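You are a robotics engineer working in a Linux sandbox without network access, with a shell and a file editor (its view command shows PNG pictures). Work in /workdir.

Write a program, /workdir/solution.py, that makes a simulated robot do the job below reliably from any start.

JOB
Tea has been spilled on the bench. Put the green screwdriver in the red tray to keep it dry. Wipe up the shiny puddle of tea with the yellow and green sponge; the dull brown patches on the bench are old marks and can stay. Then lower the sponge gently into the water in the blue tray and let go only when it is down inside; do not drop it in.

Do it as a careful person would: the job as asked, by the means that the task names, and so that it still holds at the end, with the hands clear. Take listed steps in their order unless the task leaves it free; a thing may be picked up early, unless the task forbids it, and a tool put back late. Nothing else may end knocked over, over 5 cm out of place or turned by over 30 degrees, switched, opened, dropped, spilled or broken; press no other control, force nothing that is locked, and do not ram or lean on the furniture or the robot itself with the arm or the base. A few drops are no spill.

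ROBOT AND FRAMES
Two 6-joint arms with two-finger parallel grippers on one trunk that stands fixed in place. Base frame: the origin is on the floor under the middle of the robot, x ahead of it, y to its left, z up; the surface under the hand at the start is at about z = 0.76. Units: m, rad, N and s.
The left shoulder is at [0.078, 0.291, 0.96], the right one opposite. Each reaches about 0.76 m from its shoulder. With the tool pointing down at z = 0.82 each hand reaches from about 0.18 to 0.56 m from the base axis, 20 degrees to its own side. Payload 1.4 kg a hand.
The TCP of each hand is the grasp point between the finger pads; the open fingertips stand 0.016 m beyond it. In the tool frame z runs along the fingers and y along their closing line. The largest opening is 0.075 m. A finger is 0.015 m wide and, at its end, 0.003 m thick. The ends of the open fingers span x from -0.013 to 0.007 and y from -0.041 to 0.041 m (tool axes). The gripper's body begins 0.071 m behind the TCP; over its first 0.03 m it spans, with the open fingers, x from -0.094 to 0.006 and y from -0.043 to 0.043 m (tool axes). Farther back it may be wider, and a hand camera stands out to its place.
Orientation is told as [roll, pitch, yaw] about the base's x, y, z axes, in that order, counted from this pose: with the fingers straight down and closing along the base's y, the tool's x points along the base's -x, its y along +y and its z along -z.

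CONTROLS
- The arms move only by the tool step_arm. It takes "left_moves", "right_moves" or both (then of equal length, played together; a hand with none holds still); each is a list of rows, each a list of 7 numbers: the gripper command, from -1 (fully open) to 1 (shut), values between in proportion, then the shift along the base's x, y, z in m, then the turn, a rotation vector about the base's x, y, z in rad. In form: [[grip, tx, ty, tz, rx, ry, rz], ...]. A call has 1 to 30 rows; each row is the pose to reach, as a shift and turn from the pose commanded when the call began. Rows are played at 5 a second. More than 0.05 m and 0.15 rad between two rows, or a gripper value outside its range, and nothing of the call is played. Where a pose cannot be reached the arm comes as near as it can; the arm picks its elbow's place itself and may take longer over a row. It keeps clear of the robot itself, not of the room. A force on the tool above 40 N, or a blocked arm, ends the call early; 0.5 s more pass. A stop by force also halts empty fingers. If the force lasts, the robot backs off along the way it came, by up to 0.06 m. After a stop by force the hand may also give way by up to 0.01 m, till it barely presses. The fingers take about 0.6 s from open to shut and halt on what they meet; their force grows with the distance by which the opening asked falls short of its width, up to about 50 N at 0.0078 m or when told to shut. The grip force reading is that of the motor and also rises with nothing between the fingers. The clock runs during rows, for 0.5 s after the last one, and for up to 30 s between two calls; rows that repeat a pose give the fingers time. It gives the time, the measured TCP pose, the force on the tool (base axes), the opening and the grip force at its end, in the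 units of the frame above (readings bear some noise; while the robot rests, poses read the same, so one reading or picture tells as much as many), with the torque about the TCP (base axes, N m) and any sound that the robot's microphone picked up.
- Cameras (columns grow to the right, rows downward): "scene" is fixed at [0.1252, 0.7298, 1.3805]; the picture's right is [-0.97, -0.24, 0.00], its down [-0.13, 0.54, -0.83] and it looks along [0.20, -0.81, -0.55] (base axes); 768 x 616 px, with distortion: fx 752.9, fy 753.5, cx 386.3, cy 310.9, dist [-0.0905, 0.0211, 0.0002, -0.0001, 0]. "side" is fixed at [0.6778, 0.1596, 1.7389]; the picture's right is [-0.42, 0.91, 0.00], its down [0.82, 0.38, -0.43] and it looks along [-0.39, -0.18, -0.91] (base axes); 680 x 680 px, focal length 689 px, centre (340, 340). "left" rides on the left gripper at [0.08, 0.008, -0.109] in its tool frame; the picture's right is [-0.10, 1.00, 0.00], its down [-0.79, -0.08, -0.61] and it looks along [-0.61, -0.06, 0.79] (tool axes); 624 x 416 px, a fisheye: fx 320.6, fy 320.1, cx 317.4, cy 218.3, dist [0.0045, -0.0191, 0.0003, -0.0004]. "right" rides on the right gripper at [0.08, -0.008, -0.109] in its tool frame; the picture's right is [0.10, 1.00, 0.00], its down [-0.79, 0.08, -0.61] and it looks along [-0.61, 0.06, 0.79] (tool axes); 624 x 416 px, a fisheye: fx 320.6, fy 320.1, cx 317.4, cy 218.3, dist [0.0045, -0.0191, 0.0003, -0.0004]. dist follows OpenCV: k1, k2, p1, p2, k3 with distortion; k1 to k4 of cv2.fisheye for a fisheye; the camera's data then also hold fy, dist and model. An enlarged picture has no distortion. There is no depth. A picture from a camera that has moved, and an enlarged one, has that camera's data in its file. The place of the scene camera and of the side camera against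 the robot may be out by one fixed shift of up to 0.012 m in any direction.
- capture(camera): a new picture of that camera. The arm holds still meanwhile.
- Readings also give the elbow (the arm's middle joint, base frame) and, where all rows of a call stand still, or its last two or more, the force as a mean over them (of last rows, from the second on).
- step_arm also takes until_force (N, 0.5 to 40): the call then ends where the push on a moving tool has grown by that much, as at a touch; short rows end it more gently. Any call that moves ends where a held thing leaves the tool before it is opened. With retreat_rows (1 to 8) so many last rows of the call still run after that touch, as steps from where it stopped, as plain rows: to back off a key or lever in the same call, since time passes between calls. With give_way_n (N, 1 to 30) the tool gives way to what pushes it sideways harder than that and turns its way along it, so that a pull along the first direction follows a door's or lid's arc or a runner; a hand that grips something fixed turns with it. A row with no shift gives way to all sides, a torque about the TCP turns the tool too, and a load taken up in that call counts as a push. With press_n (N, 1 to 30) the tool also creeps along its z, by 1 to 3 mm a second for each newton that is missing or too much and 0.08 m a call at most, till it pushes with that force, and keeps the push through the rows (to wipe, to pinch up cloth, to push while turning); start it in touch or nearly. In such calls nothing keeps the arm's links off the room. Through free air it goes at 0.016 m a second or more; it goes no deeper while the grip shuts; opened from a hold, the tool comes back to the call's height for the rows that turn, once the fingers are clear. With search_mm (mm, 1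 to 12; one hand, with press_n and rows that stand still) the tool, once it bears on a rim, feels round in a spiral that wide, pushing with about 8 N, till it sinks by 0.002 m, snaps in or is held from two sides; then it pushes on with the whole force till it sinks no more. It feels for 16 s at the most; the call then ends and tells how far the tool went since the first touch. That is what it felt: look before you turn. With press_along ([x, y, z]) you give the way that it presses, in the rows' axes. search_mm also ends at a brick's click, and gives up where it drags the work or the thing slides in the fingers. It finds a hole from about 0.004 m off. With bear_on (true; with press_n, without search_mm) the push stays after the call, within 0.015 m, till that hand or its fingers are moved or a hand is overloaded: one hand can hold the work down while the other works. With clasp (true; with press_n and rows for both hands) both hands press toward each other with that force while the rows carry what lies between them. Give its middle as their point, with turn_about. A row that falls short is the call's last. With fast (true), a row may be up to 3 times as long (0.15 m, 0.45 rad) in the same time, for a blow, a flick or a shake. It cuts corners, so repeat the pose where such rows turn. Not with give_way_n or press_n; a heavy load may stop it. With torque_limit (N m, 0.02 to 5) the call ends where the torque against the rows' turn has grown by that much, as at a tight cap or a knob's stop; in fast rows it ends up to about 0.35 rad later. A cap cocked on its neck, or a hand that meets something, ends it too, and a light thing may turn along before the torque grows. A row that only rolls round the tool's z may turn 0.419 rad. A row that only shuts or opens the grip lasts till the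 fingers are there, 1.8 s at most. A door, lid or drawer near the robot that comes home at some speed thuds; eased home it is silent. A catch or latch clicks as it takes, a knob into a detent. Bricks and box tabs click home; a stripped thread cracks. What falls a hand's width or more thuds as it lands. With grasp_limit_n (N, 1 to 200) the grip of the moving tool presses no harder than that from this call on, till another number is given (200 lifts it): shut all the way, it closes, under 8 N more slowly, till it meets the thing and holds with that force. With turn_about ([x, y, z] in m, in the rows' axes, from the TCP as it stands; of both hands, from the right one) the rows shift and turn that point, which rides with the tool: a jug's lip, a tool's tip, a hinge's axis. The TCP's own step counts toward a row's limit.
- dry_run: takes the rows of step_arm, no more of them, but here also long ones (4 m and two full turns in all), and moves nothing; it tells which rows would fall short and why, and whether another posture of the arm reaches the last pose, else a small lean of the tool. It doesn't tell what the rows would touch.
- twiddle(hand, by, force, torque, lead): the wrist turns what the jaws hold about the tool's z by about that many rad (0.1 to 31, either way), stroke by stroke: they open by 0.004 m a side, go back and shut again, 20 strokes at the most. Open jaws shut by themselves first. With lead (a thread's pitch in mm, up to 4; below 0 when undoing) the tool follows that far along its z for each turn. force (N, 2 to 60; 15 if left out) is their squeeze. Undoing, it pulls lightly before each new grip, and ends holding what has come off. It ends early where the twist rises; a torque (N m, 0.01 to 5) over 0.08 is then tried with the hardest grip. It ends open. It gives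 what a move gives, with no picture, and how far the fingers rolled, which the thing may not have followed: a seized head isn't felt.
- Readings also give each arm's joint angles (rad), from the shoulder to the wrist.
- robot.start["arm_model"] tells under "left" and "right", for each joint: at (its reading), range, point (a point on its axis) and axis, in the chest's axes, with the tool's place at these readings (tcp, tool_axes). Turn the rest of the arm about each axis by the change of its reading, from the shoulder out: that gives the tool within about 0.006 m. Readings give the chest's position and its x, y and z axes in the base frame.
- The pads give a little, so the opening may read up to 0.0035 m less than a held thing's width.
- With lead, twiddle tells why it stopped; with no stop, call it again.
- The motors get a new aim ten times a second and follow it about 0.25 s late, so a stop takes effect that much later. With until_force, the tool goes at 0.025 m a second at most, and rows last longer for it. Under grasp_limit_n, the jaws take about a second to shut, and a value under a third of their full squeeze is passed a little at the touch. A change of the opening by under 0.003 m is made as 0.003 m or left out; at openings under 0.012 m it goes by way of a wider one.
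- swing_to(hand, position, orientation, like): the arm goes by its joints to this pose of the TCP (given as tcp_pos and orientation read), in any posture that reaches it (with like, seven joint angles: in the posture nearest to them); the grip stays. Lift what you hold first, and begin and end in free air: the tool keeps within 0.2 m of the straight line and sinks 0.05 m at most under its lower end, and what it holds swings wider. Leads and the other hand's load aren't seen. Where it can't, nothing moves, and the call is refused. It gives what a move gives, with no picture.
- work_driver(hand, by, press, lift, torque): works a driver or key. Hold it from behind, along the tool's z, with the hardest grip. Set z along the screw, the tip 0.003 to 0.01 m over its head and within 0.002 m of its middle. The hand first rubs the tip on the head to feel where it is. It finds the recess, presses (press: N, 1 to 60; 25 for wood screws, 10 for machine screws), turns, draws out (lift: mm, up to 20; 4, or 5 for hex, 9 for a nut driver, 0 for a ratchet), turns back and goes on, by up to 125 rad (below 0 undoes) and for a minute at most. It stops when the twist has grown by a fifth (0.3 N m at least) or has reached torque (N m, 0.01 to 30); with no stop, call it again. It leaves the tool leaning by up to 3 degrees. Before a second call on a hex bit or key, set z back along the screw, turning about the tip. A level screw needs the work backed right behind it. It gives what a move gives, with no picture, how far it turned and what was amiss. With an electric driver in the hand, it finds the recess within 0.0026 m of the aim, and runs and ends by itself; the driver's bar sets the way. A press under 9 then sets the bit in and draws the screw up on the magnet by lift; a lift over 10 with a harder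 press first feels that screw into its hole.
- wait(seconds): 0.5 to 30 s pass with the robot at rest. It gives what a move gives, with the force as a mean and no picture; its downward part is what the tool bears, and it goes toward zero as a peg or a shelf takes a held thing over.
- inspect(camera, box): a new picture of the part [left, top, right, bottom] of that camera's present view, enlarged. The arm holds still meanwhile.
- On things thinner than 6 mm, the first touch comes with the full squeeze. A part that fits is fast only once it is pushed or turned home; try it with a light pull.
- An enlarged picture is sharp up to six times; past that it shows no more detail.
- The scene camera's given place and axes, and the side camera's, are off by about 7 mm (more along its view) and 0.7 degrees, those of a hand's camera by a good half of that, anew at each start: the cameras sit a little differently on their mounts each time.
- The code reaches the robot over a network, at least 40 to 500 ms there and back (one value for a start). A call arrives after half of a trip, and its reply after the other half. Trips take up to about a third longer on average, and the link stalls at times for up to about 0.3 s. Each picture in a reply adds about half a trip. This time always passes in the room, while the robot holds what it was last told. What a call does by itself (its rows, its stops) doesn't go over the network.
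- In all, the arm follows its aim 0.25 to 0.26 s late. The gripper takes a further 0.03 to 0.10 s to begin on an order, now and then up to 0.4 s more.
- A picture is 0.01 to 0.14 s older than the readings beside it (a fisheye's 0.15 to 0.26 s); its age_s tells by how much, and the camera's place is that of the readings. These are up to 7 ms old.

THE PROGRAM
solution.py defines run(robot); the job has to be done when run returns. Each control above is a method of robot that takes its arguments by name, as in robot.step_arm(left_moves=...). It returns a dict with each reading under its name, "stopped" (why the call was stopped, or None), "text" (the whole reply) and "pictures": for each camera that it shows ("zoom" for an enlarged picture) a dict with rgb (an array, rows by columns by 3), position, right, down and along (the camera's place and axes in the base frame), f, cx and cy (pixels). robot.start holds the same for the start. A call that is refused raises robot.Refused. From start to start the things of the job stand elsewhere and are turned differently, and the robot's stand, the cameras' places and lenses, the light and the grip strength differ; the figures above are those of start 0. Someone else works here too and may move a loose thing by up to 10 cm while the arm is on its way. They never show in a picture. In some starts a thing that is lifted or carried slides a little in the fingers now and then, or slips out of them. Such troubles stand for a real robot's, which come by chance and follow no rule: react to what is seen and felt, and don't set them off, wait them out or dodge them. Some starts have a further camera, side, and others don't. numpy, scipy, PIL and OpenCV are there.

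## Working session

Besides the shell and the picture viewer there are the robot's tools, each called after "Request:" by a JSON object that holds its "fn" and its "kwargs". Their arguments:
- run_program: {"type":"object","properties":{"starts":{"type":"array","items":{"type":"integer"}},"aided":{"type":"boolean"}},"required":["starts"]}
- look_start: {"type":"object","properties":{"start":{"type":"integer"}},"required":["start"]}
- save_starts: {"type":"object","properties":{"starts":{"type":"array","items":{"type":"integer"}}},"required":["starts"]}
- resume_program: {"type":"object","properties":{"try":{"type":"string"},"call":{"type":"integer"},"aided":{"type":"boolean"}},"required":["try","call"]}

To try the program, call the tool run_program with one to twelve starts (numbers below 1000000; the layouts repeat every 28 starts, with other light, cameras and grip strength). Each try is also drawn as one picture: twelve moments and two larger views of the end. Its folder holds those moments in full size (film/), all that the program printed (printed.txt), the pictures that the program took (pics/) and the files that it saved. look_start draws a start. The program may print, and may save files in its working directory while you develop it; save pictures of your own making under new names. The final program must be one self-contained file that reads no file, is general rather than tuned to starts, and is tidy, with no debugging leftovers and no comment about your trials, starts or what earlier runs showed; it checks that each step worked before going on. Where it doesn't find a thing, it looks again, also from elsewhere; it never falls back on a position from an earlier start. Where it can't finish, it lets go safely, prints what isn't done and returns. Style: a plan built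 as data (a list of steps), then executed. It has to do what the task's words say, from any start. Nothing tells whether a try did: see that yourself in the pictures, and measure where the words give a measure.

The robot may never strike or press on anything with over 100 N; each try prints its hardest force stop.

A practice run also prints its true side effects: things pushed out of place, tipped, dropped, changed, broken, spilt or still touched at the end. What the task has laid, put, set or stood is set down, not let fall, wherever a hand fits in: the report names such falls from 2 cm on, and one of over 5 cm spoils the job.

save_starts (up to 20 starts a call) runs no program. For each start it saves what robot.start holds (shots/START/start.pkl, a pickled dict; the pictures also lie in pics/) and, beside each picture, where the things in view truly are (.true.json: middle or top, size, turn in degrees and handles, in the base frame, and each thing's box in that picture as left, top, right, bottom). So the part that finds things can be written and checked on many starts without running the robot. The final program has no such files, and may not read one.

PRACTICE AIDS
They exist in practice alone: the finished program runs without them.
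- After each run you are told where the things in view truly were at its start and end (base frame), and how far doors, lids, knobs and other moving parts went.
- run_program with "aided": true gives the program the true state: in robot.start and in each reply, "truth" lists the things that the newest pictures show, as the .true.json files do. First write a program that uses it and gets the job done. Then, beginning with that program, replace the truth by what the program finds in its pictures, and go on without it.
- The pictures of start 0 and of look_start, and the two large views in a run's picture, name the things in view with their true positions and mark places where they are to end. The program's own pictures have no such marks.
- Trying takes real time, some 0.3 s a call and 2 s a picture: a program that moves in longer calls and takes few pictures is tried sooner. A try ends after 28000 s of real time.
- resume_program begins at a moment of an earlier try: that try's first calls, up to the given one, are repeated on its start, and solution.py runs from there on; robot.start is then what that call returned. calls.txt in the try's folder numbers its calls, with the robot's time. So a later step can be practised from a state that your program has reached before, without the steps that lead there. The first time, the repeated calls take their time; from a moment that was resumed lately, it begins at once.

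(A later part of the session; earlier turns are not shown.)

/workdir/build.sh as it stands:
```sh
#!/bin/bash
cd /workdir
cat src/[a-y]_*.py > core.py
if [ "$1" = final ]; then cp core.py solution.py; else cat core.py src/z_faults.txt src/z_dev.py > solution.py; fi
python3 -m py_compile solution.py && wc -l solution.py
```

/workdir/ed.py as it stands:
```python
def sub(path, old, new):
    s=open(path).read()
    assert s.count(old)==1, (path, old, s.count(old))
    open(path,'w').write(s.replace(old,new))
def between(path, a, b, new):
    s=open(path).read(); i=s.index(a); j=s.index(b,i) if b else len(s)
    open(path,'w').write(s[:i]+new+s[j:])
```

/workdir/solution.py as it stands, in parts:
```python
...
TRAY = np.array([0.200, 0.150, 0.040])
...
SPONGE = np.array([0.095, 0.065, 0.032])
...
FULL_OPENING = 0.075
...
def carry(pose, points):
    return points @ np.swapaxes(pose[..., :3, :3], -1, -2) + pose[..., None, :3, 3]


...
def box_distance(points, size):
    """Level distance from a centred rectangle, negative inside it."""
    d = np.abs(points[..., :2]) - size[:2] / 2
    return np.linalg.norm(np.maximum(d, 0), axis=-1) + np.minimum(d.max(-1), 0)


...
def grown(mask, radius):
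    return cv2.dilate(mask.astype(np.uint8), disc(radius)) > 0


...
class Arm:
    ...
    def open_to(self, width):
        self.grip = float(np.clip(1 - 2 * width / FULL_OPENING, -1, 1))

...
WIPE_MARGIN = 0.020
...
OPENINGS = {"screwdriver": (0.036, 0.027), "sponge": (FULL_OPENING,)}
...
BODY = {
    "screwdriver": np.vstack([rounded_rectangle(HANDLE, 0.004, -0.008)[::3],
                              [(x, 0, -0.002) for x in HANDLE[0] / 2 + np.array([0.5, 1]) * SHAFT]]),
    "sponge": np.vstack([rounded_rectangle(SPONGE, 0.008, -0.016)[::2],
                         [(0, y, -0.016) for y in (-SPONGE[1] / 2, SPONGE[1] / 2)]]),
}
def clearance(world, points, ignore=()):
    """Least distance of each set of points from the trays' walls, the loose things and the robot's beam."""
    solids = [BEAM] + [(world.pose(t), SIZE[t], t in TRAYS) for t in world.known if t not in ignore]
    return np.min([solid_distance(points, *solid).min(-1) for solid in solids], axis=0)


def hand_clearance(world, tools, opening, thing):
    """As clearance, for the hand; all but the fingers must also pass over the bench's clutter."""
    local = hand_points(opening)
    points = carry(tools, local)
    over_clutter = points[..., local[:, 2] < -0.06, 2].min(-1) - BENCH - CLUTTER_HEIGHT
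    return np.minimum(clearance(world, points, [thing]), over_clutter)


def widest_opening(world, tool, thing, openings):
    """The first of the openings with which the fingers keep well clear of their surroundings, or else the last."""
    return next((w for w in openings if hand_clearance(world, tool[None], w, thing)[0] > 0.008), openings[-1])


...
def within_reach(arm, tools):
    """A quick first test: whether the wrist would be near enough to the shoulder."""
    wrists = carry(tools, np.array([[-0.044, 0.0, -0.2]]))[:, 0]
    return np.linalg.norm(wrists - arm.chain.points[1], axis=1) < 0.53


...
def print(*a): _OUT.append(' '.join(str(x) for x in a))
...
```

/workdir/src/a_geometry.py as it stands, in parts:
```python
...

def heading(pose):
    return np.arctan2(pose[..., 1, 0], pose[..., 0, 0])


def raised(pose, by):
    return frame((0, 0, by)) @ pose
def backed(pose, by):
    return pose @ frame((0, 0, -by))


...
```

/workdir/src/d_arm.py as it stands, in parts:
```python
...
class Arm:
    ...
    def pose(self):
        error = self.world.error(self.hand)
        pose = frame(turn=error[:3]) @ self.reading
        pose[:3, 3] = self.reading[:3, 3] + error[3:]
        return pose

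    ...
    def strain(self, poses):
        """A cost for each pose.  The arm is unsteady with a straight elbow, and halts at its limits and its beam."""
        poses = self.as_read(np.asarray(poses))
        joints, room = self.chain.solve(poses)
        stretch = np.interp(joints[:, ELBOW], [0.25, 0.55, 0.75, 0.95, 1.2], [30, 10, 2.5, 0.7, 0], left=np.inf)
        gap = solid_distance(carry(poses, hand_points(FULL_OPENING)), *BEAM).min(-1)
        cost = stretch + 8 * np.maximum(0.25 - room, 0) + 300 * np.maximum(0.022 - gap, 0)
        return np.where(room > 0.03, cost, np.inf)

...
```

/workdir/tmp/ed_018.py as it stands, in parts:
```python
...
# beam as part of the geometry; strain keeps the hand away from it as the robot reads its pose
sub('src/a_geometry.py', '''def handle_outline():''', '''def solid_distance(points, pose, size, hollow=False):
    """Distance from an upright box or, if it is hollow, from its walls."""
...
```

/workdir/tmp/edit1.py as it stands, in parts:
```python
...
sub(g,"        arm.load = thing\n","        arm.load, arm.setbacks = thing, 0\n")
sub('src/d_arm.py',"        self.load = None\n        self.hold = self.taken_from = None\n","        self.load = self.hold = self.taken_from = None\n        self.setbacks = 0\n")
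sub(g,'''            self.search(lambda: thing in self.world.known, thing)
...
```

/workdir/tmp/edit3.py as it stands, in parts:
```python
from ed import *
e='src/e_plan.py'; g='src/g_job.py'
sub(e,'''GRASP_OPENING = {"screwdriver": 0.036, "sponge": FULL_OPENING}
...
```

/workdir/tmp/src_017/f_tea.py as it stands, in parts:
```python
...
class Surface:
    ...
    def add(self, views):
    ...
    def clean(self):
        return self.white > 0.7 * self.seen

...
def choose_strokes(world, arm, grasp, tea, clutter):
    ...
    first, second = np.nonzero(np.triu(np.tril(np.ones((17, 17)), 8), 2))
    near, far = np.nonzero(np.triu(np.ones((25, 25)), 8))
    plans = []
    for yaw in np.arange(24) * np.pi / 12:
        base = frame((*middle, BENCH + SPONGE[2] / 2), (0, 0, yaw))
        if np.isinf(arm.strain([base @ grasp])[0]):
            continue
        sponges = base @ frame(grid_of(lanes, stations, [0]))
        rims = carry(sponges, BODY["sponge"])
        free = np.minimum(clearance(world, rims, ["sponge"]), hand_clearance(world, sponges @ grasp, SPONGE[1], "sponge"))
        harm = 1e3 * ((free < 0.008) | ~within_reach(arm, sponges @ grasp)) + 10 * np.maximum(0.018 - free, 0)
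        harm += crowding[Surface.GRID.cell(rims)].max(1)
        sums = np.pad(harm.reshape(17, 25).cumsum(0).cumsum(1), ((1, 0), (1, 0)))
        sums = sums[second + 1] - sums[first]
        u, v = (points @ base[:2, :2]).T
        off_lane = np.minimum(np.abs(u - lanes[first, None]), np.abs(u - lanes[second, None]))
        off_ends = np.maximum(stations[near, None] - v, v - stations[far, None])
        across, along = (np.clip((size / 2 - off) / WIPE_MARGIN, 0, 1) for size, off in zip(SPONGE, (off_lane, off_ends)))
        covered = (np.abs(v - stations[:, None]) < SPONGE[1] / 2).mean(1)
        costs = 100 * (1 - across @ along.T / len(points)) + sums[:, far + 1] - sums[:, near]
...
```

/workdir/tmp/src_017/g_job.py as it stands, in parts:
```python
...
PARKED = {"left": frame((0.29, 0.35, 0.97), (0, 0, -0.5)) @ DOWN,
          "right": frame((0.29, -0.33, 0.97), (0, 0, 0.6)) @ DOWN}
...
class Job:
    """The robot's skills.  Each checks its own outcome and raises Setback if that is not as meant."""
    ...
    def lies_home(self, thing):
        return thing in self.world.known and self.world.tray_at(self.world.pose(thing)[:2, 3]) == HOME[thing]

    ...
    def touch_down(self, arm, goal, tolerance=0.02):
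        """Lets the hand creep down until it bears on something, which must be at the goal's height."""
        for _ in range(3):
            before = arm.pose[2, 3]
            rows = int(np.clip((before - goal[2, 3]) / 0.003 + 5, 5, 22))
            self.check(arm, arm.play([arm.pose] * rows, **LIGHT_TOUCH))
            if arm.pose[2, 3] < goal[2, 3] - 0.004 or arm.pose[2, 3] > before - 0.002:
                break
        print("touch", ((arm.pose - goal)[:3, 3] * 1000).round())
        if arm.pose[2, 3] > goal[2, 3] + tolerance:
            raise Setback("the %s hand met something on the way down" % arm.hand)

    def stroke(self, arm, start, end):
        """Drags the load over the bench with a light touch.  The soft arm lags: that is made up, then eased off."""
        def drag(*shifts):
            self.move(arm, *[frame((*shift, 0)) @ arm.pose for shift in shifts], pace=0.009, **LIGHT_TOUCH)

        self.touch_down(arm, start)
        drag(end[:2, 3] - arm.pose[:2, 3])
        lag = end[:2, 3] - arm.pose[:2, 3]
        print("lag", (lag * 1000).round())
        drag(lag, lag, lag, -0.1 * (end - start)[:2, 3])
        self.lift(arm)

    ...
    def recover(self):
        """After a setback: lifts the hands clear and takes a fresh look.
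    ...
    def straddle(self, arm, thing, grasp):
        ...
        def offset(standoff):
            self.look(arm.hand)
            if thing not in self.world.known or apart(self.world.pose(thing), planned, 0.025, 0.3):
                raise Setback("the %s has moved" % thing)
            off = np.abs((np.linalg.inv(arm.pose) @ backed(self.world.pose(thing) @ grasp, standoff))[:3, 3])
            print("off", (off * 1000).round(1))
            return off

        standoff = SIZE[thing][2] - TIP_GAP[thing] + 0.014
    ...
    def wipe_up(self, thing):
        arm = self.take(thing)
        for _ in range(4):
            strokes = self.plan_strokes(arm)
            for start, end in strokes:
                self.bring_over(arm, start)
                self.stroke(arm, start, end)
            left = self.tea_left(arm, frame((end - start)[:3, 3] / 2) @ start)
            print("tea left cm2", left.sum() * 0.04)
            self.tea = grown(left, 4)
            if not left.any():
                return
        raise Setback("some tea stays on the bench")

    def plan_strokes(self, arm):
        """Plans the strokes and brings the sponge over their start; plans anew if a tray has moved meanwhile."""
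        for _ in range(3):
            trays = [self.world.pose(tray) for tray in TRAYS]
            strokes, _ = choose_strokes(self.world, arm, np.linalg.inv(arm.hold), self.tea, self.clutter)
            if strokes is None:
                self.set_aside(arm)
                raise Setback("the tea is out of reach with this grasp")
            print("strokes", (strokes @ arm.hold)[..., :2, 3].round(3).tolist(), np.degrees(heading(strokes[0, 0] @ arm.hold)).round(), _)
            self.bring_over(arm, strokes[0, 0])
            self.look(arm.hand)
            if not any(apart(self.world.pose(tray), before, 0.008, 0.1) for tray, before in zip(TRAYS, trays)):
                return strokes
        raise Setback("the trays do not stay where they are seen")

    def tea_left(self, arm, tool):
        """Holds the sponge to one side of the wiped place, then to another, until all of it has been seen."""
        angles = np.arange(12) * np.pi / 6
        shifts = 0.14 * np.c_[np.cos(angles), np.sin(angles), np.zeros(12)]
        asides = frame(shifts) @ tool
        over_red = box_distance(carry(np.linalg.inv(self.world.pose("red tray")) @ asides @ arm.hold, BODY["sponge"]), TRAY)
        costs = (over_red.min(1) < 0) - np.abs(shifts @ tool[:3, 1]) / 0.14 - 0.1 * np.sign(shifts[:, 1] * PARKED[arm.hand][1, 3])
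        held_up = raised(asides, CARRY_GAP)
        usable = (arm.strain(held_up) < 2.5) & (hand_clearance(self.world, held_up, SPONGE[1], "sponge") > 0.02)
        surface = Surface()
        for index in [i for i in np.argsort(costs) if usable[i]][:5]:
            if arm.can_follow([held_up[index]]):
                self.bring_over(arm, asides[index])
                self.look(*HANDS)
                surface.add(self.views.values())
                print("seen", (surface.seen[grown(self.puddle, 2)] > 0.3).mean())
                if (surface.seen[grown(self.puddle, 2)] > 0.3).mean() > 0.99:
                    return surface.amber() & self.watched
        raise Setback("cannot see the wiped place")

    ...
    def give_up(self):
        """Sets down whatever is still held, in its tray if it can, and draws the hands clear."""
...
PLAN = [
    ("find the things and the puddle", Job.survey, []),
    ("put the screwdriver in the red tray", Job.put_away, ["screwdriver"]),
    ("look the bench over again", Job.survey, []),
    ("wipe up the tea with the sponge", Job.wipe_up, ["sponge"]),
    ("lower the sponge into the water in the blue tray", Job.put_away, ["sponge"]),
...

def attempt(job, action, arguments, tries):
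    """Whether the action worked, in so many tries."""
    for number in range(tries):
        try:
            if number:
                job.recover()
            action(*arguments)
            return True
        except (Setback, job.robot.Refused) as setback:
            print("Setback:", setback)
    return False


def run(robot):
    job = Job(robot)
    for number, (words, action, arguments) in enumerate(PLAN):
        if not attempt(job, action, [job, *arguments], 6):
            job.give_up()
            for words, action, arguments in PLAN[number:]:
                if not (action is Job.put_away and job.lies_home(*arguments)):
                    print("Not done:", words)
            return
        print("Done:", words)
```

```bash
cd /workdir && cat > tmp/ed_019.py <<'EOF'
from ed import *
sub('src/d_arm.py', '300 * np.maximum(0.022 - gap, 0)', '300 * np.maximum(0.018 - gap, 0)')
g = 'src/g_job.py'
sub(g, '''        print("touch", ((arm.pose - goal)[:3, 3] * 1000).round())
''', '')
sub(g, '''        print("lag", (lag * 1000).round())
''', '')
sub(g, '''            off = np.abs((np.linalg.inv(arm.pose) @ backed(self.world.pose(thing) @ grasp, standoff))[:3, 3])
            print("off", (off * 1000).round(1))
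            return off
''', '''            return np.abs((np.linalg.inv(arm.pose) @ backed(self.world.pose(thing) @ grasp, standoff))[:3, 3])
''')
sub(g, '''            print("tea left cm2", left.sum() * 0.04)
''', '')
sub(g, '''            print("strokes", (strokes @ arm.hold)[..., :2, 3].round(3).tolist(), np.degrees(heading(strokes[0, 0] @ arm.hold)).round(), _)
''', '')
sub(g, '''                print("seen", (surface.seen[grown(self.puddle, 2)] > 0.3).mean())
''', '')
sub('src/a_geometry.py', '''def heading(pose):
    return np.arctan2(pose[..., 1, 0], pose[..., 0, 0])


''', '')
EOF
PYTHONPATH=. python3 tmp/ed_019.py && ./build.sh final && awk 'length>120{print FILENAME": "FNR": "length": "$0}' src/[a-y]_*.py; python3 -m pyflakes solution.py 2>&1 | head; grep -n "heading" src/*.py tmp/*.py lib.py | head
```

```text
1345 solution.py
src/f_tea.py: 36: 121:             if gloss > 0.2 and area > most and in_full_view and self.white[around].sum() > 0.6 * self.seen[around].sum():
src/f_tea.py: 70: 122:         free = np.minimum(clearance(world, rims, ["sponge"]), hand_clearance(world, sponges @ grasp, SPONGE[1], "sponge"))
src/f_tea.py: 78: 122:         across, along = (np.clip((size / 2 - off) / WIPE_MARGIN, 0, 1) for size, off in zip(SPONGE, (off_lane, off_ends)))
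src/g_job.py: 244: 123:         arm.open_to(widest_opening(self.world, backed(planned @ grasp, standoff), thing, (FULL_OPENING, *OPENINGS[thing])))
src/g_job.py: 276: 126:         self.watched = grown(self.puddle, 2) | (grown(self.puddle, 20) & ~grown(~surface.clean() & ~grown(self.puddle, 3), 4))
src/g_job.py: 357: 124:         over_red = box_distance(carry(np.linalg.inv(self.world.pose("red tray")) @ asides @ arm.hold, BODY["sponge"]), TRAY)
src/g_job.py: 358: 130:         costs = (over_red.min(1) < 0) - np.abs(shifts @ tool[:3, 1]) / 0.14 - 0.1 * np.sign(shifts[:, 1] * PARKED[arm.hand][1, 3])
python3.13: No module named pyflakes
tmp/ed_019.py:15:sub(g, '''            print("strokes", (strokes @ arm.hold)[..., :2, 3].round(3).tolist(), np.degrees(heading(strokes[0, 0] @ arm.hold)).round(), _)
tmp/ed_019.py:19:sub('src/a_geometry.py', '''def heading(pose):
tmp/t_plan2.py:28:    return f'{i:2d} {arm.hand:5s} lean {np.degrees(np.arccos(-g[2,2])):3.0f} yaw {np.degrees(heading(sp[0])):4.0f} c {c:.1f} lay {cl:.1f} room {arm.room(tools).min():.2f} len {np.linalg.norm(sp[0,:2,3]-sp[1,:2,3]):.2f} w {np.linalg.norm(sp[2,:2,3]-sp[1,:2,3]):.3f} {t:.1f}s {t2:.1f}s',im
tmp/t_shaft2.py:12:    p=w.pose('screwdriver'); sg=np.sign(np.cos(heading(p)-t[2]))
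tmp/t_shaft2.py:32:                if c in HANDS and np.linalg.norm(v.pose[:3,3]-p[:3,3])<0.3: out.append(f"{l['n']}{np.sign(np.cos(heading(p)-y))*shaft_evidence(v,p)}")
```

```bash
cd /workdir && cat > tmp/ed_020.py <<'EOF'
from ed import *
f, g = 'src/f_tea.py', 'src/g_job.py'
sub(f, '''            if gloss > 0.2 and area > most and in_full_view and self.white[around].sum() > 0.6 * self.seen[around].sum():
''', '''            on_white = self.white[around].sum() > 0.6 * self.seen[around].sum()
            if gloss > 0.2 and area > most and in_full_view and on_white:
''')
sub(f, '''        rims = carry(sponges, BODY["sponge"])
        free = np.minimum(clearance(world, rims, ["sponge"]), hand_clearance(world, sponges @ grasp, SPONGE[1], "sponge"))
        harm = 1e3 * ((free < 0.008) | ~within_reach(arm, sponges @ grasp)) + 10 * np.maximum(0.018 - free, 0)
''', '''        rims, hands = carry(sponges, BODY["sponge"]), sponges @ grasp
        free = np.minimum(clearance(world, rims, ["sponge"]), hand_clearance(world, hands, SPONGE[1], "sponge"))
        harm = 1e3 * ((free < 0.008) | ~within_reach(arm, hands)) + 10 * np.maximum(0.018 - free, 0)
''')
sub(f, '''        across, along = (np.clip((size / 2 - off) / WIPE_MARGIN, 0, 1) for size, off in zip(SPONGE, (off_lane, off_ends)))
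''', '''        across = np.clip((SPONGE[0] / 2 - off_lane) / WIPE_MARGIN, 0, 1)
        along = np.clip((SPONGE[1] / 2 - off_ends) / WIPE_MARGIN, 0, 1)
''')
sub(g, '''        arm.open_to(widest_opening(self.world, backed(planned @ grasp, standoff), thing, (FULL_OPENING, *OPENINGS[thing])))
''', '''        openings = (FULL_OPENING, *OPENINGS[thing])
        arm.open_to(widest_opening(self.world, backed(planned @ grasp, standoff), thing, openings))
''')
sub(g, '''        self.watched = grown(self.puddle, 2) | (grown(self.puddle, 20) & ~grown(~surface.clean() & ~grown(self.puddle, 3), 4))
''', '''        marked = ~surface.clean() & ~grown(self.puddle, 3)
        self.watched = grown(self.puddle, 2) | (grown(self.puddle, 20) & ~grown(marked, 4))
''')
sub(g, '''        over_red = box_distance(carry(np.linalg.inv(self.world.pose("red tray")) @ asides @ arm.hold, BODY["sponge"]), TRAY)
        costs = (over_red.min(1) < 0) - np.abs(shifts @ tool[:3, 1]) / 0.14 - 0.1 * np.sign(shifts[:, 1] * PARKED[arm.hand][1, 3])
''', '''        rims = carry(np.linalg.inv(self.world.pose("red tray")) @ asides @ arm.hold, BODY["sponge"])
        over_red = box_distance(rims, TRAY).min(1) < 0
        outward = np.sign(shifts[:, 1] * PARKED[arm.hand][1, 3])
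        costs = over_red - np.abs(shifts @ tool[:3, 1]) / 0.14 - 0.1 * outward
''')
between(g, '''def attempt(job, action''', None, '''def attempt(job, action, arguments, tries):
    """Whether the action worked, in so many tries.  A picture that cannot be made sense of counts as a setback."""
    for number in range(tries):
        try:
            if number:
                job.recover()
            action(*arguments)
            return True
        except (Setback, job.robot.Refused, ValueError, IndexError, cv2.error) as setback:
            print("Setback:", setback)
    return False


def report_undone(job, steps):
    for words, action, arguments in steps:
        if not (action is Job.put_away and job.lies_home(*arguments)):
            print("Not done:", words)


def run(robot):
    job = Job(robot)
    for number, (words, action, arguments) in enumerate(PLAN):
        if not attempt(job, action, [job, *arguments], 6):
            job.give_up()
            report_undone(job, PLAN[number:])
            return
        print("Done:", words)
''')
EOF
PYTHONPATH=. python3 tmp/ed_020.py && ./build.sh final && awk 'length>120{print FILENAME": "FNR": "length": "$0}' src/[a-y]_*.py
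cat > tmp/unused.py <<'EOF'
import ast,re,sys
s=open('/workdir/solution.py').read(); t=ast.parse(s)
names=set()
for n in ast.walk(t):
    if isinstance(n,(ast.FunctionDef,ast.ClassDef)): names.add(n.name)
    if isinstance(n,ast.Name) and isinstance(n.ctx,ast.Store): names.add(n.id)
    if isinstance(n,ast.Attribute) and isinstance(n.ctx,ast.Store): names.add(n.attr)
    if isinstance(n,ast.arg): names.add(n.arg)
for n in sorted(names):
    c=len(re.findall(r'\b'+re.escape(n)+r'\b',s))
    if c<2: print(n,c)
print([l for l in s.split('\n') if 'print(' in l])
EOF
python3 tmp/unused.py; python3 tmp/t_plan3.py > tmp/plan_after.txt; diff <(sed 's/ *[0-9]*s//g' tmp/plan_before.txt) <(sed 's/ *[0-9]*s//g' tmp/plan_after.txt)
```

```text
1355 solution.py
['            print("The %s lies in the %s where no hand fits; it is left there." % (thing, tray))', '            print("Setback:", setback)', '            print("Not done:", words)', '        print("Done:", words)']
5c5
<  4 | r lean 32 eg 2.45 tilt   6, 12 e 1.10 0.96 in 23 free 20 c  2.8 | l lean 36 eg 1.70 tilt   0, -0 e 1.35 1.21 in 26 free 22 c  0.6
---
>  4 | r lean 18 eg 2.33 tilt   5, 36 e 1.06 0.96 in 25 free 18 c  4.4 | l lean 36 eg 1.70 tilt   0, -0 e 1.35 1.21 in 26 free 22 c  0.6
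8,9c8,9
<  7 | l lean 18 eg 1.85 tilt  -0,-12 e 1.32 1.16 in 33 free 31 c  0.3 | l lean 12 eg 2.60 tilt  -0,  0 e 1.27 1.08 in 27 free 24 c  0.7
<  8 | r lean 32 eg 2.83 tilt   0,  0 e 1.34 1.20 in 30 free 33 c -0.1 | l lean  0 eg 2.52 tilt   0,  0 e 1.43 1.27 in 36 free 24 c  0.3
---
>  7 | l lean 32 eg 2.01 tilt   0,  0 e 1.47 1.34 in 30 free 33 c -0.1 | l lean 12 eg 2.60 tilt  -0,  0 e 1.27 1.08 in 27 free 24 c  0.7
>  8 | r lean  0 eg 2.46 tilt   0,-24 e 1.32 1.20 in 17 free 17 c  2.3 | l lean  0 eg 2.52 tilt   0,  0 e 1.43 1.27 in 36 free 24 c  0.3
15c15
< 14 | r lean 18 eg 2.53 tilt  -0, 24 e 1.04 0.87 in 33 free 28 c  2.3 | l lean 22 eg 2.19 tilt   0, -0 e 1.43 1.27 in 36 free 24 c  0.3
---
> 14 | r lean  0 eg 2.34 tilt   0,-24 e 1.08 0.93 in 17 free 15 c  3.4 | l lean 22 eg 2.19 tilt   0, -0 e 1.43 1.27 in 36 free 24 c  0.3
22,23c22,23
< 21 | r lean  0 eg 2.58 tilt   0,-24 e 1.23 1.10 in 17 free 15 c  2.7 | l lean 22 eg 2.59 tilt   0, -0 e 1.35 1.18 in 22 free 28 c  0.7
< 22 | r lean 32 eg 2.66 tilt  -0,-24 e 1.16 1.03 in 21 free 27 c  2.1 | l lean 30 eg 2.33 tilt  -0,  0 e 1.43 1.28 in 36 free 23 c  0.5
---
> 21 | r lean  0 eg 2.58 tilt   0,-24 e 1.23 1.10 in 17 free 15 c  2.7 | l lean 12 eg 2.39 tilt  -6,  0 e 1.19 0.98 in 20 free 29 c  2.3
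> 22 | r lean 18 eg 2.43 tilt   0,-24 e 1.18 1.03 in 17 free 12 c  3.3 | l lean 30 eg 2.33 tilt  -0,  0 e 1.43 1.28 in 36 free 23 c  0.5
```

```bash
cd /workdir && ./build.sh && cat src/z_faults.txt
```

```text
1429 solution.py
_FAULTS = {}
```

Request:
{"fn": "run_program", "kwargs": {"starts": [112,113,114,115,116,117,118,119,120,126,133,134]}}

```text
start 112: the program ran to its end; ended at 186 s after 118 calls; force stops 0; side effects: none; picture: runs/018_start112/film.png
truly, at the start (base frame, m): terminal screwdriver middle [0.257, -0.161, 0.768], turned 83.0 degrees; tray reject top [0.637, -0.02, 0.763], turned -5.0 degrees; sponge middle [0.304, 0.175, 0.776]; TO TEST tray middle [0.488, 0.185, 0.78], turned 179.0 degrees; lead plug middle [0.328, -0.131, 0.764], turned to 0.0 degrees (shut 0.0, open 75.0); lead cable middle [0.341, -0.182, 0.763], turned to -0.0 degrees (shut 0.0, open 75.0); output lead middle [0.358, -0.217, 0.763], turned -141.0 degrees; rubber band middle [0.371, -0.229, 0.761], turned -90.0 degrees; crimping pliers middle [0.467, -0.17, 0.766], turned 12.0 degrees; wire offcut middle [0.341, -0.276, 0.761], turned -90.0 degrees; wire offcut middle [0.352, -0.276, 0.761], turned -90.0 degrees; wire offcut middle [0.329, -0.291, 0.761], turned -90.0 degrees; crimping pliers handle middle [0.471, -0.198, 0.766], turned to 0.0 degrees (shut 0.0, open 32.0); lead plug middle [0.365, -0.3, 0.764], turned to -0.1 degrees (shut 0.0, open 75.0); wire offcut middle [0.317, -0.312, 0.761], turned -90.0 degrees; lead plug middle [0.351, -0.337, 0.764], turned to -0.1 degrees (shut 0.0, open 75.0)
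truly, at the end (base frame, m): terminal screwdriver middle [0.657, -0.009, 0.772], turned 4.0 degrees; tray reject top [0.632, -0.022, 0.763], turned -5.0 degrees; sponge middle [0.469, 0.184, 0.78]; TO TEST tray middle [0.488, 0.185, 0.78], turned 179.0 degrees; wire offcut middle [0.317, -0.312, 0.761], turned -90.0 degrees; wire offcut middle [0.31, -0.355, 0.761], turned -90.0 degrees; wire offcut middle [0.329, -0.291, 0.761], turned -90.0 degrees; lead plug middle [0.351, -0.337, 0.764], turned to -0.1 degrees (shut 0.0, open 75.0); wire offcut middle [0.341, -0.276, 0.761], turned -90.0 degrees; lead plug middle [0.365, -0.3, 0.764], turned to -0.1 degrees (shut 0.0, open 75.0); wire offcut middle [0.352, -0.276, 0.761], turned -90.0 degrees; lead cable middle [0.378, -0.352, 0.763], turned to -0.1 degrees (shut 0.0, open 75.0); lead cable middle [0.373, -0.385, 0.763], turned to -0.1 degrees (shut 0.0, open 75.0); output lead middle [0.399, -0.347, 0.762], turned -10.0 degrees; output lead middle [0.391, -0.389, 0.762], turned -153.0 degrees; lead plug middle [0.375, -0.42, 0.764], turned to -0.0 degrees (shut 0.0, open 75.0)
truly, parts that move: lead plug turns from 0 (shut) to 75 (open) degrees: 0 at the start, 0 to 0 on the way, 0 at the end; lead cable turns from 0 (shut) to 75 (open) degrees: -0 at the start, -0 to -0 on the way, -0 at the end; crimping pliers handle turns from 0 (shut) to 32 (open) degrees: 0 at the start, 0 to 0 on the way, 0 at the end; lead plug turns from 0 (shut) to 75 (open) degrees: -0.1 at the start, -0.1 to -0.1 on the way, -0.1 at the end; lead plug turns from 0 (shut) to 75 (open) degrees: -0.1 at the start, -0.1 to -0.1 on the way, -0.1 at the end; lead cable turns from 0 (shut) to 75 (open) degrees: -0.1 at the start, -0.1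 to -0.1 on the way, -0.1 at the end; lead cable turns from 0 (shut) to 75 (open) degrees: -0.1 at the start, -0.1 to -0.1 on the way, -0.1 at the end; lead plug turns from 0 (shut) to 75 (open) degrees: -0 at the start, -0 to -0 on the way, -0 at the end
 t [184.1]

start 113: the program ran to its end; ended at 170 s after 125 calls; force stops 0; side effects: none; picture: runs/018_start113/film.png
truly, at the start (base frame, m): terminal screwdriver middle [0.311, -0.23, 0.768], turned 78.0 degrees; tray reject top [0.617, -0.061, 0.763], turned -177.0 degrees; sponge middle [0.432, 0.088, 0.776]; TO TEST tray middle [0.604, 0.133, 0.78], turned -14.0 degrees; lead plug middle [0.378, -0.181, 0.764], turned to 0.0 degrees (shut 0.0, open 75.0); lead cable middle [0.391, -0.232, 0.763], turned to -0.0 degrees (shut 0.0, open 75.0); output lead middle [0.408, -0.267, 0.763], turned -141.0 degrees; rubber band middle [0.421, -0.279, 0.761], turned -90.0 degrees; wire offcut middle [0.39, -0.327, 0.761], turned -90.0 degrees; wire offcut middle [0.402, -0.326, 0.761], turned -90.0 degrees; crimping pliers middle [0.517, -0.22, 0.766], turned 12.0 degrees; wire offcut middle [0.379, -0.341, 0.761], turned -90.0 degrees; crimping pliers handle middle [0.521, -0.248, 0.766], turned to 0.0 degrees (shut 0.0, open 32.0); wire offcut middle [0.367, -0.362, 0.761], turned -90.0 degrees; lead plug middle [0.415, -0.351, 0.764], turned to -0.1 degrees (shut 0.0, open 75.0); lead plug middle [0.401, -0.387, 0.764], turned to -0.1 degrees (shut 0.0, open 75.0)
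truly, at the end (base frame, m): terminal screwdriver middle [0.63, -0.037, 0.772], turned 5.0 degrees; tray reject top [0.613, -0.066, 0.763], turned -176.0 degrees; sponge middle [0.593, 0.137, 0.78]; TO TEST tray middle [0.604, 0.133, 0.78], turned -14.0 degrees; wire offcut middle [0.367, -0.362, 0.761], turned -90.0 degrees; wire offcut middle [0.379, -0.341, 0.761], turned -90.0 degrees; wire offcut middle [0.39, -0.327, 0.761], turned -90.0 degrees; wire offcut middle [0.402, -0.326, 0.761], turned -90.0 degrees; wire offcut middle [0.36, -0.406, 0.761], turned -90.0 degrees; lead plug middle [0.415, -0.351, 0.764], turned to -0.1 degrees (shut 0.0, open 75.0); lead plug middle [0.401, -0.387, 0.764], turned to -0.1 degrees (shut 0.0, open 75.0); output lead middle [0.408, -0.267, 0.763], turned -141.0 degrees; lead cable middle [0.391, -0.232, 0.763], turned to -0.0 degrees (shut 0.0, open 75.0); rubber band middle [0.421, -0.279, 0.761], turned -90.0 degrees; lead cable middle [0.428, -0.402, 0.763], turned to -0.1 degrees (shut 0.0, open 75.0); lead plug middle [0.378, -0.181, 0.764], turned to 0.0 degrees (shut 0.0, open 75.0)
truly, parts that move: lead plug turns from 0 (shut) to 75 (open) degrees: 0 at the start, 0 to 0 on the way, 0 at the end; lead cable turns from 0 (shut) to 75 (open) degrees: -0 at the start, -0 to -0 on the way, -0 at the end; crimping pliers handle turns from 0 (shut) to 32 (open) degrees: 0 at the start, 0 to 0 on the way, 0 at the end; lead plug turns from 0 (shut) to 75 (open) degrees: -0.1 at the start, -0.1 to -0.1 on the way, -0.1 at the end; lead plug turns from 0 (shut) to 75 (open) degrees: -0.1 at the start, -0.1 to -0.1 on the way, -0.1 at the end; lead cable turns from 0 (shut) to 75 (open) degrees: -0 at the start, -0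 to -0 on the way, -0 at the end; lead cable turns from 0 (shut) to 75 (open) degrees: -0.1 at the start, -0.1 to -0.1 on the way, -0.1 at the end; lead cable turns from 0 (shut) to 75 (open) degrees: -0.1 at the start, -0.1 to -0.1 on the way, -0.1 at the end
 t [169.3]

start 114: the program ran to its end; ended at 167 s after 128 calls; force stops 0; side effects: none; picture: runs/018_start114/film.png
truly, at the start (base frame, m): terminal screwdriver middle [0.384, -0.101, 0.768], turned 4.0 degrees; tray reject top [0.581, 0.012, 0.763], turned -96.0 degrees; sponge middle [0.519, 0.213, 0.776]; TO TEST tray middle [0.738, 0.229, 0.78], turned 3.0 degrees; wired led driver middle [0.334, -0.499, 0.77], turned 15.0 degrees; wired led driver middle [0.369, -0.488, 0.77], turned 16.0 degrees; output lead middle [0.342, -0.54, 0.774], turned 15.0 degrees; wired led driver middle [0.405, -0.477, 0.77], turned 16.0 degrees; output lead middle [0.379, -0.529, 0.774], turned 16.0 degrees; wired led driver middle [0.436, -0.456, 0.77], turned 16.0 degrees; wire offcut middle [0.41, -0.356, 0.761], turned -90.0 degrees; output lead middle [0.412, -0.52, 0.773], turned 16.0 degrees; lead cable middle [0.365, -0.571, 0.773], turned to 1.1 degrees (shut 0.0, open 75.0); lead cable middle [0.405, -0.556, 0.775], turned to 1.8 degrees (shut 0.0, open 75.0); output lead middle [0.441, -0.5, 0.774], turned 16.0 degrees; wire offcut middle [0.417, -0.312, 0.761], turned -90.0 degrees
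truly, at the end (base frame, m): terminal screwdriver middle [0.593, 0.011, 0.772], turned -110.0 degrees; tray reject top [0.578, 0.015, 0.763], turned -95.0 degrees; sponge middle [0.728, 0.227, 0.78]; TO TEST tray middle [0.738, 0.229, 0.78], turned 3.0 degrees; wire offcut middle [0.41, -0.356, 0.761], turned -90.0 degrees; wire offcut middle [0.417, -0.312, 0.761], turned -90.0 degrees; wire offcut middle [0.429, -0.291, 0.761], turned -90.0 degrees; wire offcut middle [0.44, -0.277, 0.761], turned -90.0 degrees; lead plug middle [0.451, -0.337, 0.764], turned to -0.1 degrees (shut 0.0, open 75.0); wire offcut middle [0.452, -0.276, 0.761], turned -90.0 degrees; wired led driver middle [0.334, -0.499, 0.77], turned 15.0 degrees; wired led driver middle [0.369, -0.488, 0.77], turned 16.0 degrees; lead plug middle [0.465, -0.301, 0.764], turned to -0.1 degrees (shut 0.0, open 75.0); wired led driver middle [0.405, -0.477, 0.77], turned 16.0 degrees; terminal release button middle [0.332, -0.523, 0.779], slid to -0.0 (shut 0.0, open 0.002); wired led driver middle [0.436, -0.456, 0.77], turned 16.0 degrees
truly, parts that move: lead cable turns from 0 (shut) to 75 (open) degrees: 1.1 at the start, 1.1 to 1.1 on the way, 1.1 at the end; lead cable turns from 0 (shut) to 75 (open) degrees: 1.8 at the start, 1.8 to 1.8 on the way, 1.8 at the end; lead plug turns from 0 (shut) to 75 (open) degrees: -0.1 at the start, -0.1 to -0.1 on the way, -0.1 at the end; lead plug turns from 0 (shut) to 75 (open) degrees: -0.1 at the start, -0.1 to -0.1 on the way, -0.1 at the end; lead cable turns from 0 (shut) to 75 (open) degrees: -0.1 at the start, -0.1 to -0 on the way, -0 at the end; terminal release button slides from 0 (shut) to 2 (open) mm: -0 at the start, -0 to -0 on the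 way, -0 at the end; lead plug turns from 0 (shut) to 75 (open) degrees: 0 at the start, 0 to 0 on the way, 0 at the end; crimping pliers handle turns from 0 (shut) to 32 (open) degrees: 0 at the start, 0 to 0 on the way, 0 at the end
 t [166.2]

start 115: the program ran to its end; ended at 171 s after 121 calls; force stops 0; side effects: none; picture: runs/018_start115/film.png
truly, at the start (base frame, m): terminal screwdriver middle [0.318, -0.197, 0.768], turned -116.0 degrees; tray reject top [0.59, -0.01, 0.763], turned 0.0 degrees; sponge middle [0.404, 0.222, 0.776]; TO TEST tray middle [0.622, 0.203, 0.78], turned 130.0 degrees; lead plug middle [0.378, -0.131, 0.764], turned to 0.0 degrees (shut 0.0, open 75.0); lead cable middle [0.391, -0.182, 0.763], turned to -0.0 degrees (shut 0.0, open 75.0); output lead middle [0.408, -0.217, 0.763], turned -141.0 degrees; rubber band middle [0.421, -0.229, 0.761], turned -90.0 degrees; wire offcut middle [0.39, -0.277, 0.761], turned -90.0 degrees; wire offcut middle [0.402, -0.276, 0.761], turned -90.0 degrees; wire offcut middle [0.379, -0.291, 0.761], turned -90.0 degrees; wire offcut middle [0.367, -0.312, 0.761], turned -90.0 degrees; lead plug middle [0.415, -0.301, 0.764], turned to -0.1 degrees (shut 0.0, open 75.0); crimping pliers middle [0.517, -0.17, 0.766], turned 12.0 degrees; crimping pliers handle middle [0.521, -0.198, 0.766], turned to 0.0 degrees (shut 0.0, open 32.0); lead plug middle [0.401, -0.337, 0.764], turned to -0.1 degrees (shut 0.0, open 75.0)
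truly, at the end (base frame, m): terminal screwdriver middle [0.581, 0.003, 0.772], turned 151.0 degrees; tray reject top [0.589, -0.012, 0.763], turned 0.0 degrees; sponge middle [0.613, 0.219, 0.78]; TO TEST tray middle [0.622, 0.203, 0.78], turned 130.0 degrees; wire offcut middle [0.36, -0.356, 0.761], turned -90.0 degrees; wire offcut middle [0.367, -0.312, 0.761], turned -90.0 degrees; wire offcut middle [0.379, -0.291, 0.761], turned -90.0 degrees; lead plug middle [0.401, -0.337, 0.764], turned to -0.1 degrees (shut 0.0, open 75.0); wire offcut middle [0.39, -0.277, 0.761], turned -90.0 degrees; wire offcut middle [0.402, -0.276, 0.761], turned -90.0 degrees; lead plug middle [0.415, -0.301, 0.764], turned to -0.1 degrees (shut 0.0, open 75.0); lead cable middle [0.428, -0.352, 0.763], turned to -0.1 degrees (shut 0.0, open 75.0); lead cable middle [0.423, -0.385, 0.763], turned to -0.1 degrees (shut 0.0, open 75.0); wired led driver middle [0.386, -0.456, 0.77], turned 16.0 degrees; wired led driver middle [0.355, -0.477, 0.77], turned 16.0 degrees; wired led driver middle [0.319, -0.488, 0.77], turned 16.0 degrees
truly, parts that move: lead plug turns from 0 (shut) to 75 (open) degrees: 0 at the start, 0 to 0 on the way, 0 at the end; lead cable turns from 0 (shut) to 75 (open) degrees: -0 at the start, -0 to -0 on the way, -0 at the end; lead plug turns from 0 (shut) to 75 (open) degrees: -0.1 at the start, -0.1 to -0.1 on the way, -0.1 at the end; crimping pliers handle turns from 0 (shut) to 32 (open) degrees: 0 at the start, 0 to 0 on the way, 0 at the end; lead plug turns from 0 (shut) to 75 (open) degrees: -0.1 at the start, -0.1 to -0.1 on the way, -0.1 at the end; lead cable turns from 0 (shut) to 75 (open) degrees: -0.1 at the start, -0.1 to -0.1 on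 the way, -0.1 at the end; lead cable turns from 0 (shut) to 75 (open) degrees: -0.1 at the start, -0.1 to -0.1 on the way, -0.1 at the end; lead cable turns from 0 (shut) to 75 (open) degrees: -0 at the start, -0 to -0 on the way, -0 at the end
 t [169.5]

start 116: the program ran to its end; ended at 212 s after 126 calls; force stops 0; side effects: none; picture: runs/018_start116/film.png
truly, at the start (base frame, m): terminal screwdriver middle [0.349, -0.191, 0.768], turned -31.0 degrees; tray reject top [0.64, -0.01, 0.763], turned 0.0 degrees; sponge middle [0.459, 0.18, 0.776]; TO TEST tray middle [0.649, 0.206, 0.78], turned 160.0 degrees; lead plug middle [0.428, -0.131, 0.764], turned to 0.0 degrees (shut 0.0, open 75.0); lead cable middle [0.441, -0.182, 0.763], turned to -0.0 degrees (shut 0.0, open 75.0); output lead middle [0.458, -0.217, 0.763], turned -141.0 degrees; rubber band middle [0.471, -0.229, 0.761], turned -90.0 degrees; wire offcut middle [0.44, -0.277, 0.761], turned -90.0 degrees; wire offcut middle [0.429, -0.291, 0.761], turned -90.0 degrees; wire offcut middle [0.452, -0.276, 0.761], turned -90.0 degrees; wire offcut middle [0.417, -0.312, 0.761], turned -90.0 degrees; lead plug middle [0.465, -0.301, 0.764], turned to -0.1 degrees (shut 0.0, open 75.0); crimping pliers middle [0.567, -0.17, 0.766], turned 12.0 degrees; wire offcut middle [0.41, -0.356, 0.761], turned -90.0 degrees; lead plug middle [0.451, -0.337, 0.764], turned to -0.1 degrees (shut 0.0, open 75.0)
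truly, at the end (base frame, m): terminal screwdriver middle [0.641, 0.017, 0.772], turned -10.0 degrees; tray reject top [0.631, -0.016, 0.763], turned 2.0 degrees; sponge middle [0.64, 0.218, 0.78]; TO TEST tray middle [0.649, 0.206, 0.78], turned 160.0 degrees; wire offcut middle [0.41, -0.356, 0.761], turned -90.0 degrees; wire offcut middle [0.417, -0.312, 0.761], turned -90.0 degrees; wire offcut middle [0.429, -0.291, 0.761], turned -90.0 degrees; lead plug middle [0.451, -0.337, 0.764], turned to -0.1 degrees (shut 0.0, open 75.0); wire offcut middle [0.44, -0.277, 0.761], turned -90.0 degrees; wired led driver middle [0.334, -0.499, 0.77], turned 15.0 degrees; wired led driver middle [0.369, -0.488, 0.77], turned 16.0 degrees; wire offcut middle [0.452, -0.276, 0.761], turned -90.0 degrees; lead plug middle [0.465, -0.301, 0.764], turned to -0.1 degrees (shut 0.0, open 75.0); wired led driver middle [0.405, -0.477, 0.77], turned 16.0 degrees; terminal release button middle [0.368, -0.513, 0.779], slid to -0.0 (shut 0.0, open 0.002); terminal release button middle [0.332, -0.523, 0.779], slid to -0.0 (shut 0.0, open 0.002)
truly, parts that move: lead plug turns from 0 (shut) to 75 (open) degrees: 0 at the start, 0 to 0 on the way, 0 at the end; lead cable turns from 0 (shut) to 75 (open) degrees: -0 at the start, -0 to -0 on the way, -0 at the end; lead plug turns from 0 (shut) to 75 (open) degrees: -0.1 at the start, -0.1 to -0.1 on the way, -0.1 at the end; lead plug turns from 0 (shut) to 75 (open) degrees: -0.1 at the start, -0.1 to -0.1 on the way, -0.1 at the end; terminal release button slides from 0 (shut) to 2 (open) mm: -0 at the start, -0 to -0 on the way, -0 at the end; lead cable turns from 0 (shut) to 75 (open) degrees: -0 at the start, -0 to -0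 on the way, -0 at the end; lead cable turns from 0 (shut) to 75 (open) degrees: -0.1 at the start, -0.1 to -0.1 on the way, -0.1 at the end; crimping pliers handle turns from 0 (shut) to 32 (open) degrees: 0 at the start, 0 to 0 on the way, 0 at the end
 t [208.9]

start 117: the program ran to its end; ended at 251 s after 142 calls; force stops 0; side effects: none; picture: runs/018_start117/film.png
truly, at the start (base frame, m): terminal screwdriver middle [0.257, -0.089, 0.768], turned -122.0 degrees; tray reject top [0.54, 0.04, 0.763], turned 0.0 degrees; sponge middle [0.32, 0.165, 0.776]; TO TEST tray middle [0.549, 0.259, 0.78], turned 98.0 degrees; lead plug middle [0.328, -0.081, 0.764], turned to 0.0 degrees (shut 0.0, open 75.0); lead cable middle [0.341, -0.132, 0.763], turned to -0.0 degrees (shut 0.0, open 75.0); output lead middle [0.358, -0.167, 0.763], turned -141.0 degrees; rubber band middle [0.371, -0.179, 0.761], turned -90.0 degrees; wire offcut middle [0.34, -0.227, 0.761], turned -90.0 degrees; wire offcut middle [0.352, -0.226, 0.761], turned -90.0 degrees; wire offcut middle [0.329, -0.241, 0.761], turned -90.0 degrees; crimping pliers middle [0.467, -0.12, 0.766], turned 12.0 degrees; wire offcut middle [0.317, -0.262, 0.761], turned -90.0 degrees; lead plug middle [0.365, -0.251, 0.764], turned to -0.1 degrees (shut 0.0, open 75.0); crimping pliers handle middle [0.471, -0.148, 0.766], turned to 0.0 degrees (shut 0.0, open 32.0); lead plug middle [0.351, -0.287, 0.764], turned to -0.1 degrees (shut 0.0, open 75.0)
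truly, at the end (base frame, m): terminal screwdriver middle [0.561, 0.037, 0.772], turned -3.0 degrees; tray reject top [0.54, 0.041, 0.763], turned 0.0 degrees; sponge middle [0.548, 0.281, 0.78]; TO TEST tray middle [0.549, 0.259, 0.78], turned 98.0 degrees; wire offcut middle [0.31, -0.306, 0.761], turned -90.0 degrees; wired led driver middle [0.336, -0.406, 0.77], turned 16.0 degrees; terminal release button middle [0.335, -0.431, 0.779], slid to -0.0 (shut 0.0, open 0.002); lead plug middle [0.351, -0.287, 0.764], turned to -0.1 degrees (shut 0.0, open 75.0); wired led driver middle [0.305, -0.427, 0.77], turned 16.0 degrees; wire offcut middle [0.317, -0.262, 0.761], turned -90.0 degrees; lead cable middle [0.373, -0.335, 0.763], turned to -0.1 degrees (shut 0.0, open 75.0); lead plug middle [0.375, -0.37, 0.764], turned to -0.0 degrees (shut 0.0, open 75.0); terminal release button middle [0.304, -0.452, 0.779], slid to -0.0 (shut 0.0, open 0.002); wired led driver middle [0.269, -0.438, 0.77], turned 16.0 degrees; lead cable middle [0.378, -0.302, 0.763], turned to -0.1 degrees (shut 0.0, open 75.0); output lead middle [0.391, -0.339, 0.762], turned -153.0 degrees
truly, parts that move: lead plug turns from 0 (shut) to 75 (open) degrees: 0 at the start, 0 to 0 on the way, 0 at the end; lead cable turns from 0 (shut) to 75 (open) degrees: -0 at the start, -0.1 to -0 on the way, -0 at the end; lead plug turns from 0 (shut) to 75 (open) degrees: -0.1 at the start, -0.1 to -0.1 on the way, -0.1 at the end; crimping pliers handle turns from 0 (shut) to 32 (open) degrees: 0 at the start, 0 to 0 on the way, 0 at the end; lead plug turns from 0 (shut) to 75 (open) degrees: -0.1 at the start, -0.1 to -0.1 on the way, -0.1 at the end; terminal release button slides from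 0 (shut) to 2 (open) mm: -0 at the start, -0 to -0 on the way, -0 at the end; lead cable turns from 0 (shut) to 75 (open) degrees: -0.1 at the start, -0.1 to -0.1 on the way, -0.1 at the end; lead plug turns from 0 (shut) to 75 (open) degrees: -0 at the start, -0 to -0 on the way, -0 at the end
Setback: the screwdriver has moved t [248.1]

start 118: the program ran to its end; ended at 179 s after 141 calls; force stops 0; side effects: none; picture: runs/018_start118/film.png
truly, at the start (base frame, m): terminal screwdriver middle [0.321, -0.294, 0.768], turned -94.0 degrees; tray reject top [0.59, -0.01, 0.763], turned 0.0 degrees; sponge middle [0.355, 0.11, 0.776]; TO TEST tray middle [0.593, 0.171, 0.78], turned -2.0 degrees; lead plug middle [0.378, -0.131, 0.764], turned to 0.0 degrees (shut 0.0, open 75.0); lead cable middle [0.391, -0.182, 0.763], turned to -0.0 degrees (shut 0.0, open 75.0); output lead middle [0.408, -0.217, 0.763], turned -141.0 degrees; rubber band middle [0.421, -0.229, 0.761], turned -90.0 degrees; wire offcut middle [0.39, -0.277, 0.761], turned -90.0 degrees; wire offcut middle [0.402, -0.276, 0.761], turned -90.0 degrees; wire offcut middle [0.379, -0.291, 0.761], turned -90.0 degrees; wire offcut middle [0.367, -0.312, 0.761], turned -90.0 degrees; lead plug middle [0.415, -0.301, 0.764], turned to -0.1 degrees (shut 0.0, open 75.0); crimping pliers middle [0.517, -0.17, 0.766], turned 12.0 degrees; crimping pliers handle middle [0.521, -0.198, 0.766], turned to 0.0 degrees (shut 0.0, open 32.0); lead plug middle [0.401, -0.337, 0.764], turned to -0.1 degrees (shut 0.0, open 75.0)
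truly, at the end (base frame, m): terminal screwdriver middle [0.594, -0.004, 0.772], turned 153.0 degrees; tray reject top [0.576, -0.017, 0.763], turned 0.0 degrees; sponge middle [0.587, 0.171, 0.78]; TO TEST tray middle [0.593, 0.171, 0.78], turned -2.0 degrees; wire offcut middle [0.367, -0.312, 0.761], turned -90.0 degrees; wire offcut middle [0.36, -0.356, 0.761], turned -90.0 degrees; wire offcut middle [0.379, -0.291, 0.761], turned -90.0 degrees; lead plug middle [0.401, -0.337, 0.764], turned to -0.1 degrees (shut 0.0, open 75.0); wire offcut middle [0.39, -0.277, 0.761], turned -90.0 degrees; wire offcut middle [0.402, -0.276, 0.761], turned -90.0 degrees; lead plug middle [0.415, -0.301, 0.764], turned to -0.1 degrees (shut 0.0, open 75.0); lead cable middle [0.428, -0.352, 0.763], turned to -0.1 degrees (shut 0.0, open 75.0); lead cable middle [0.423, -0.385, 0.763], turned to -0.1 degrees (shut 0.0, open 75.0); output lead middle [0.408, -0.217, 0.763], turned -141.0 degrees; wired led driver middle [0.386, -0.456, 0.77], turned 16.0 degrees; output lead middle [0.449, -0.347, 0.762], turned -10.0 degrees
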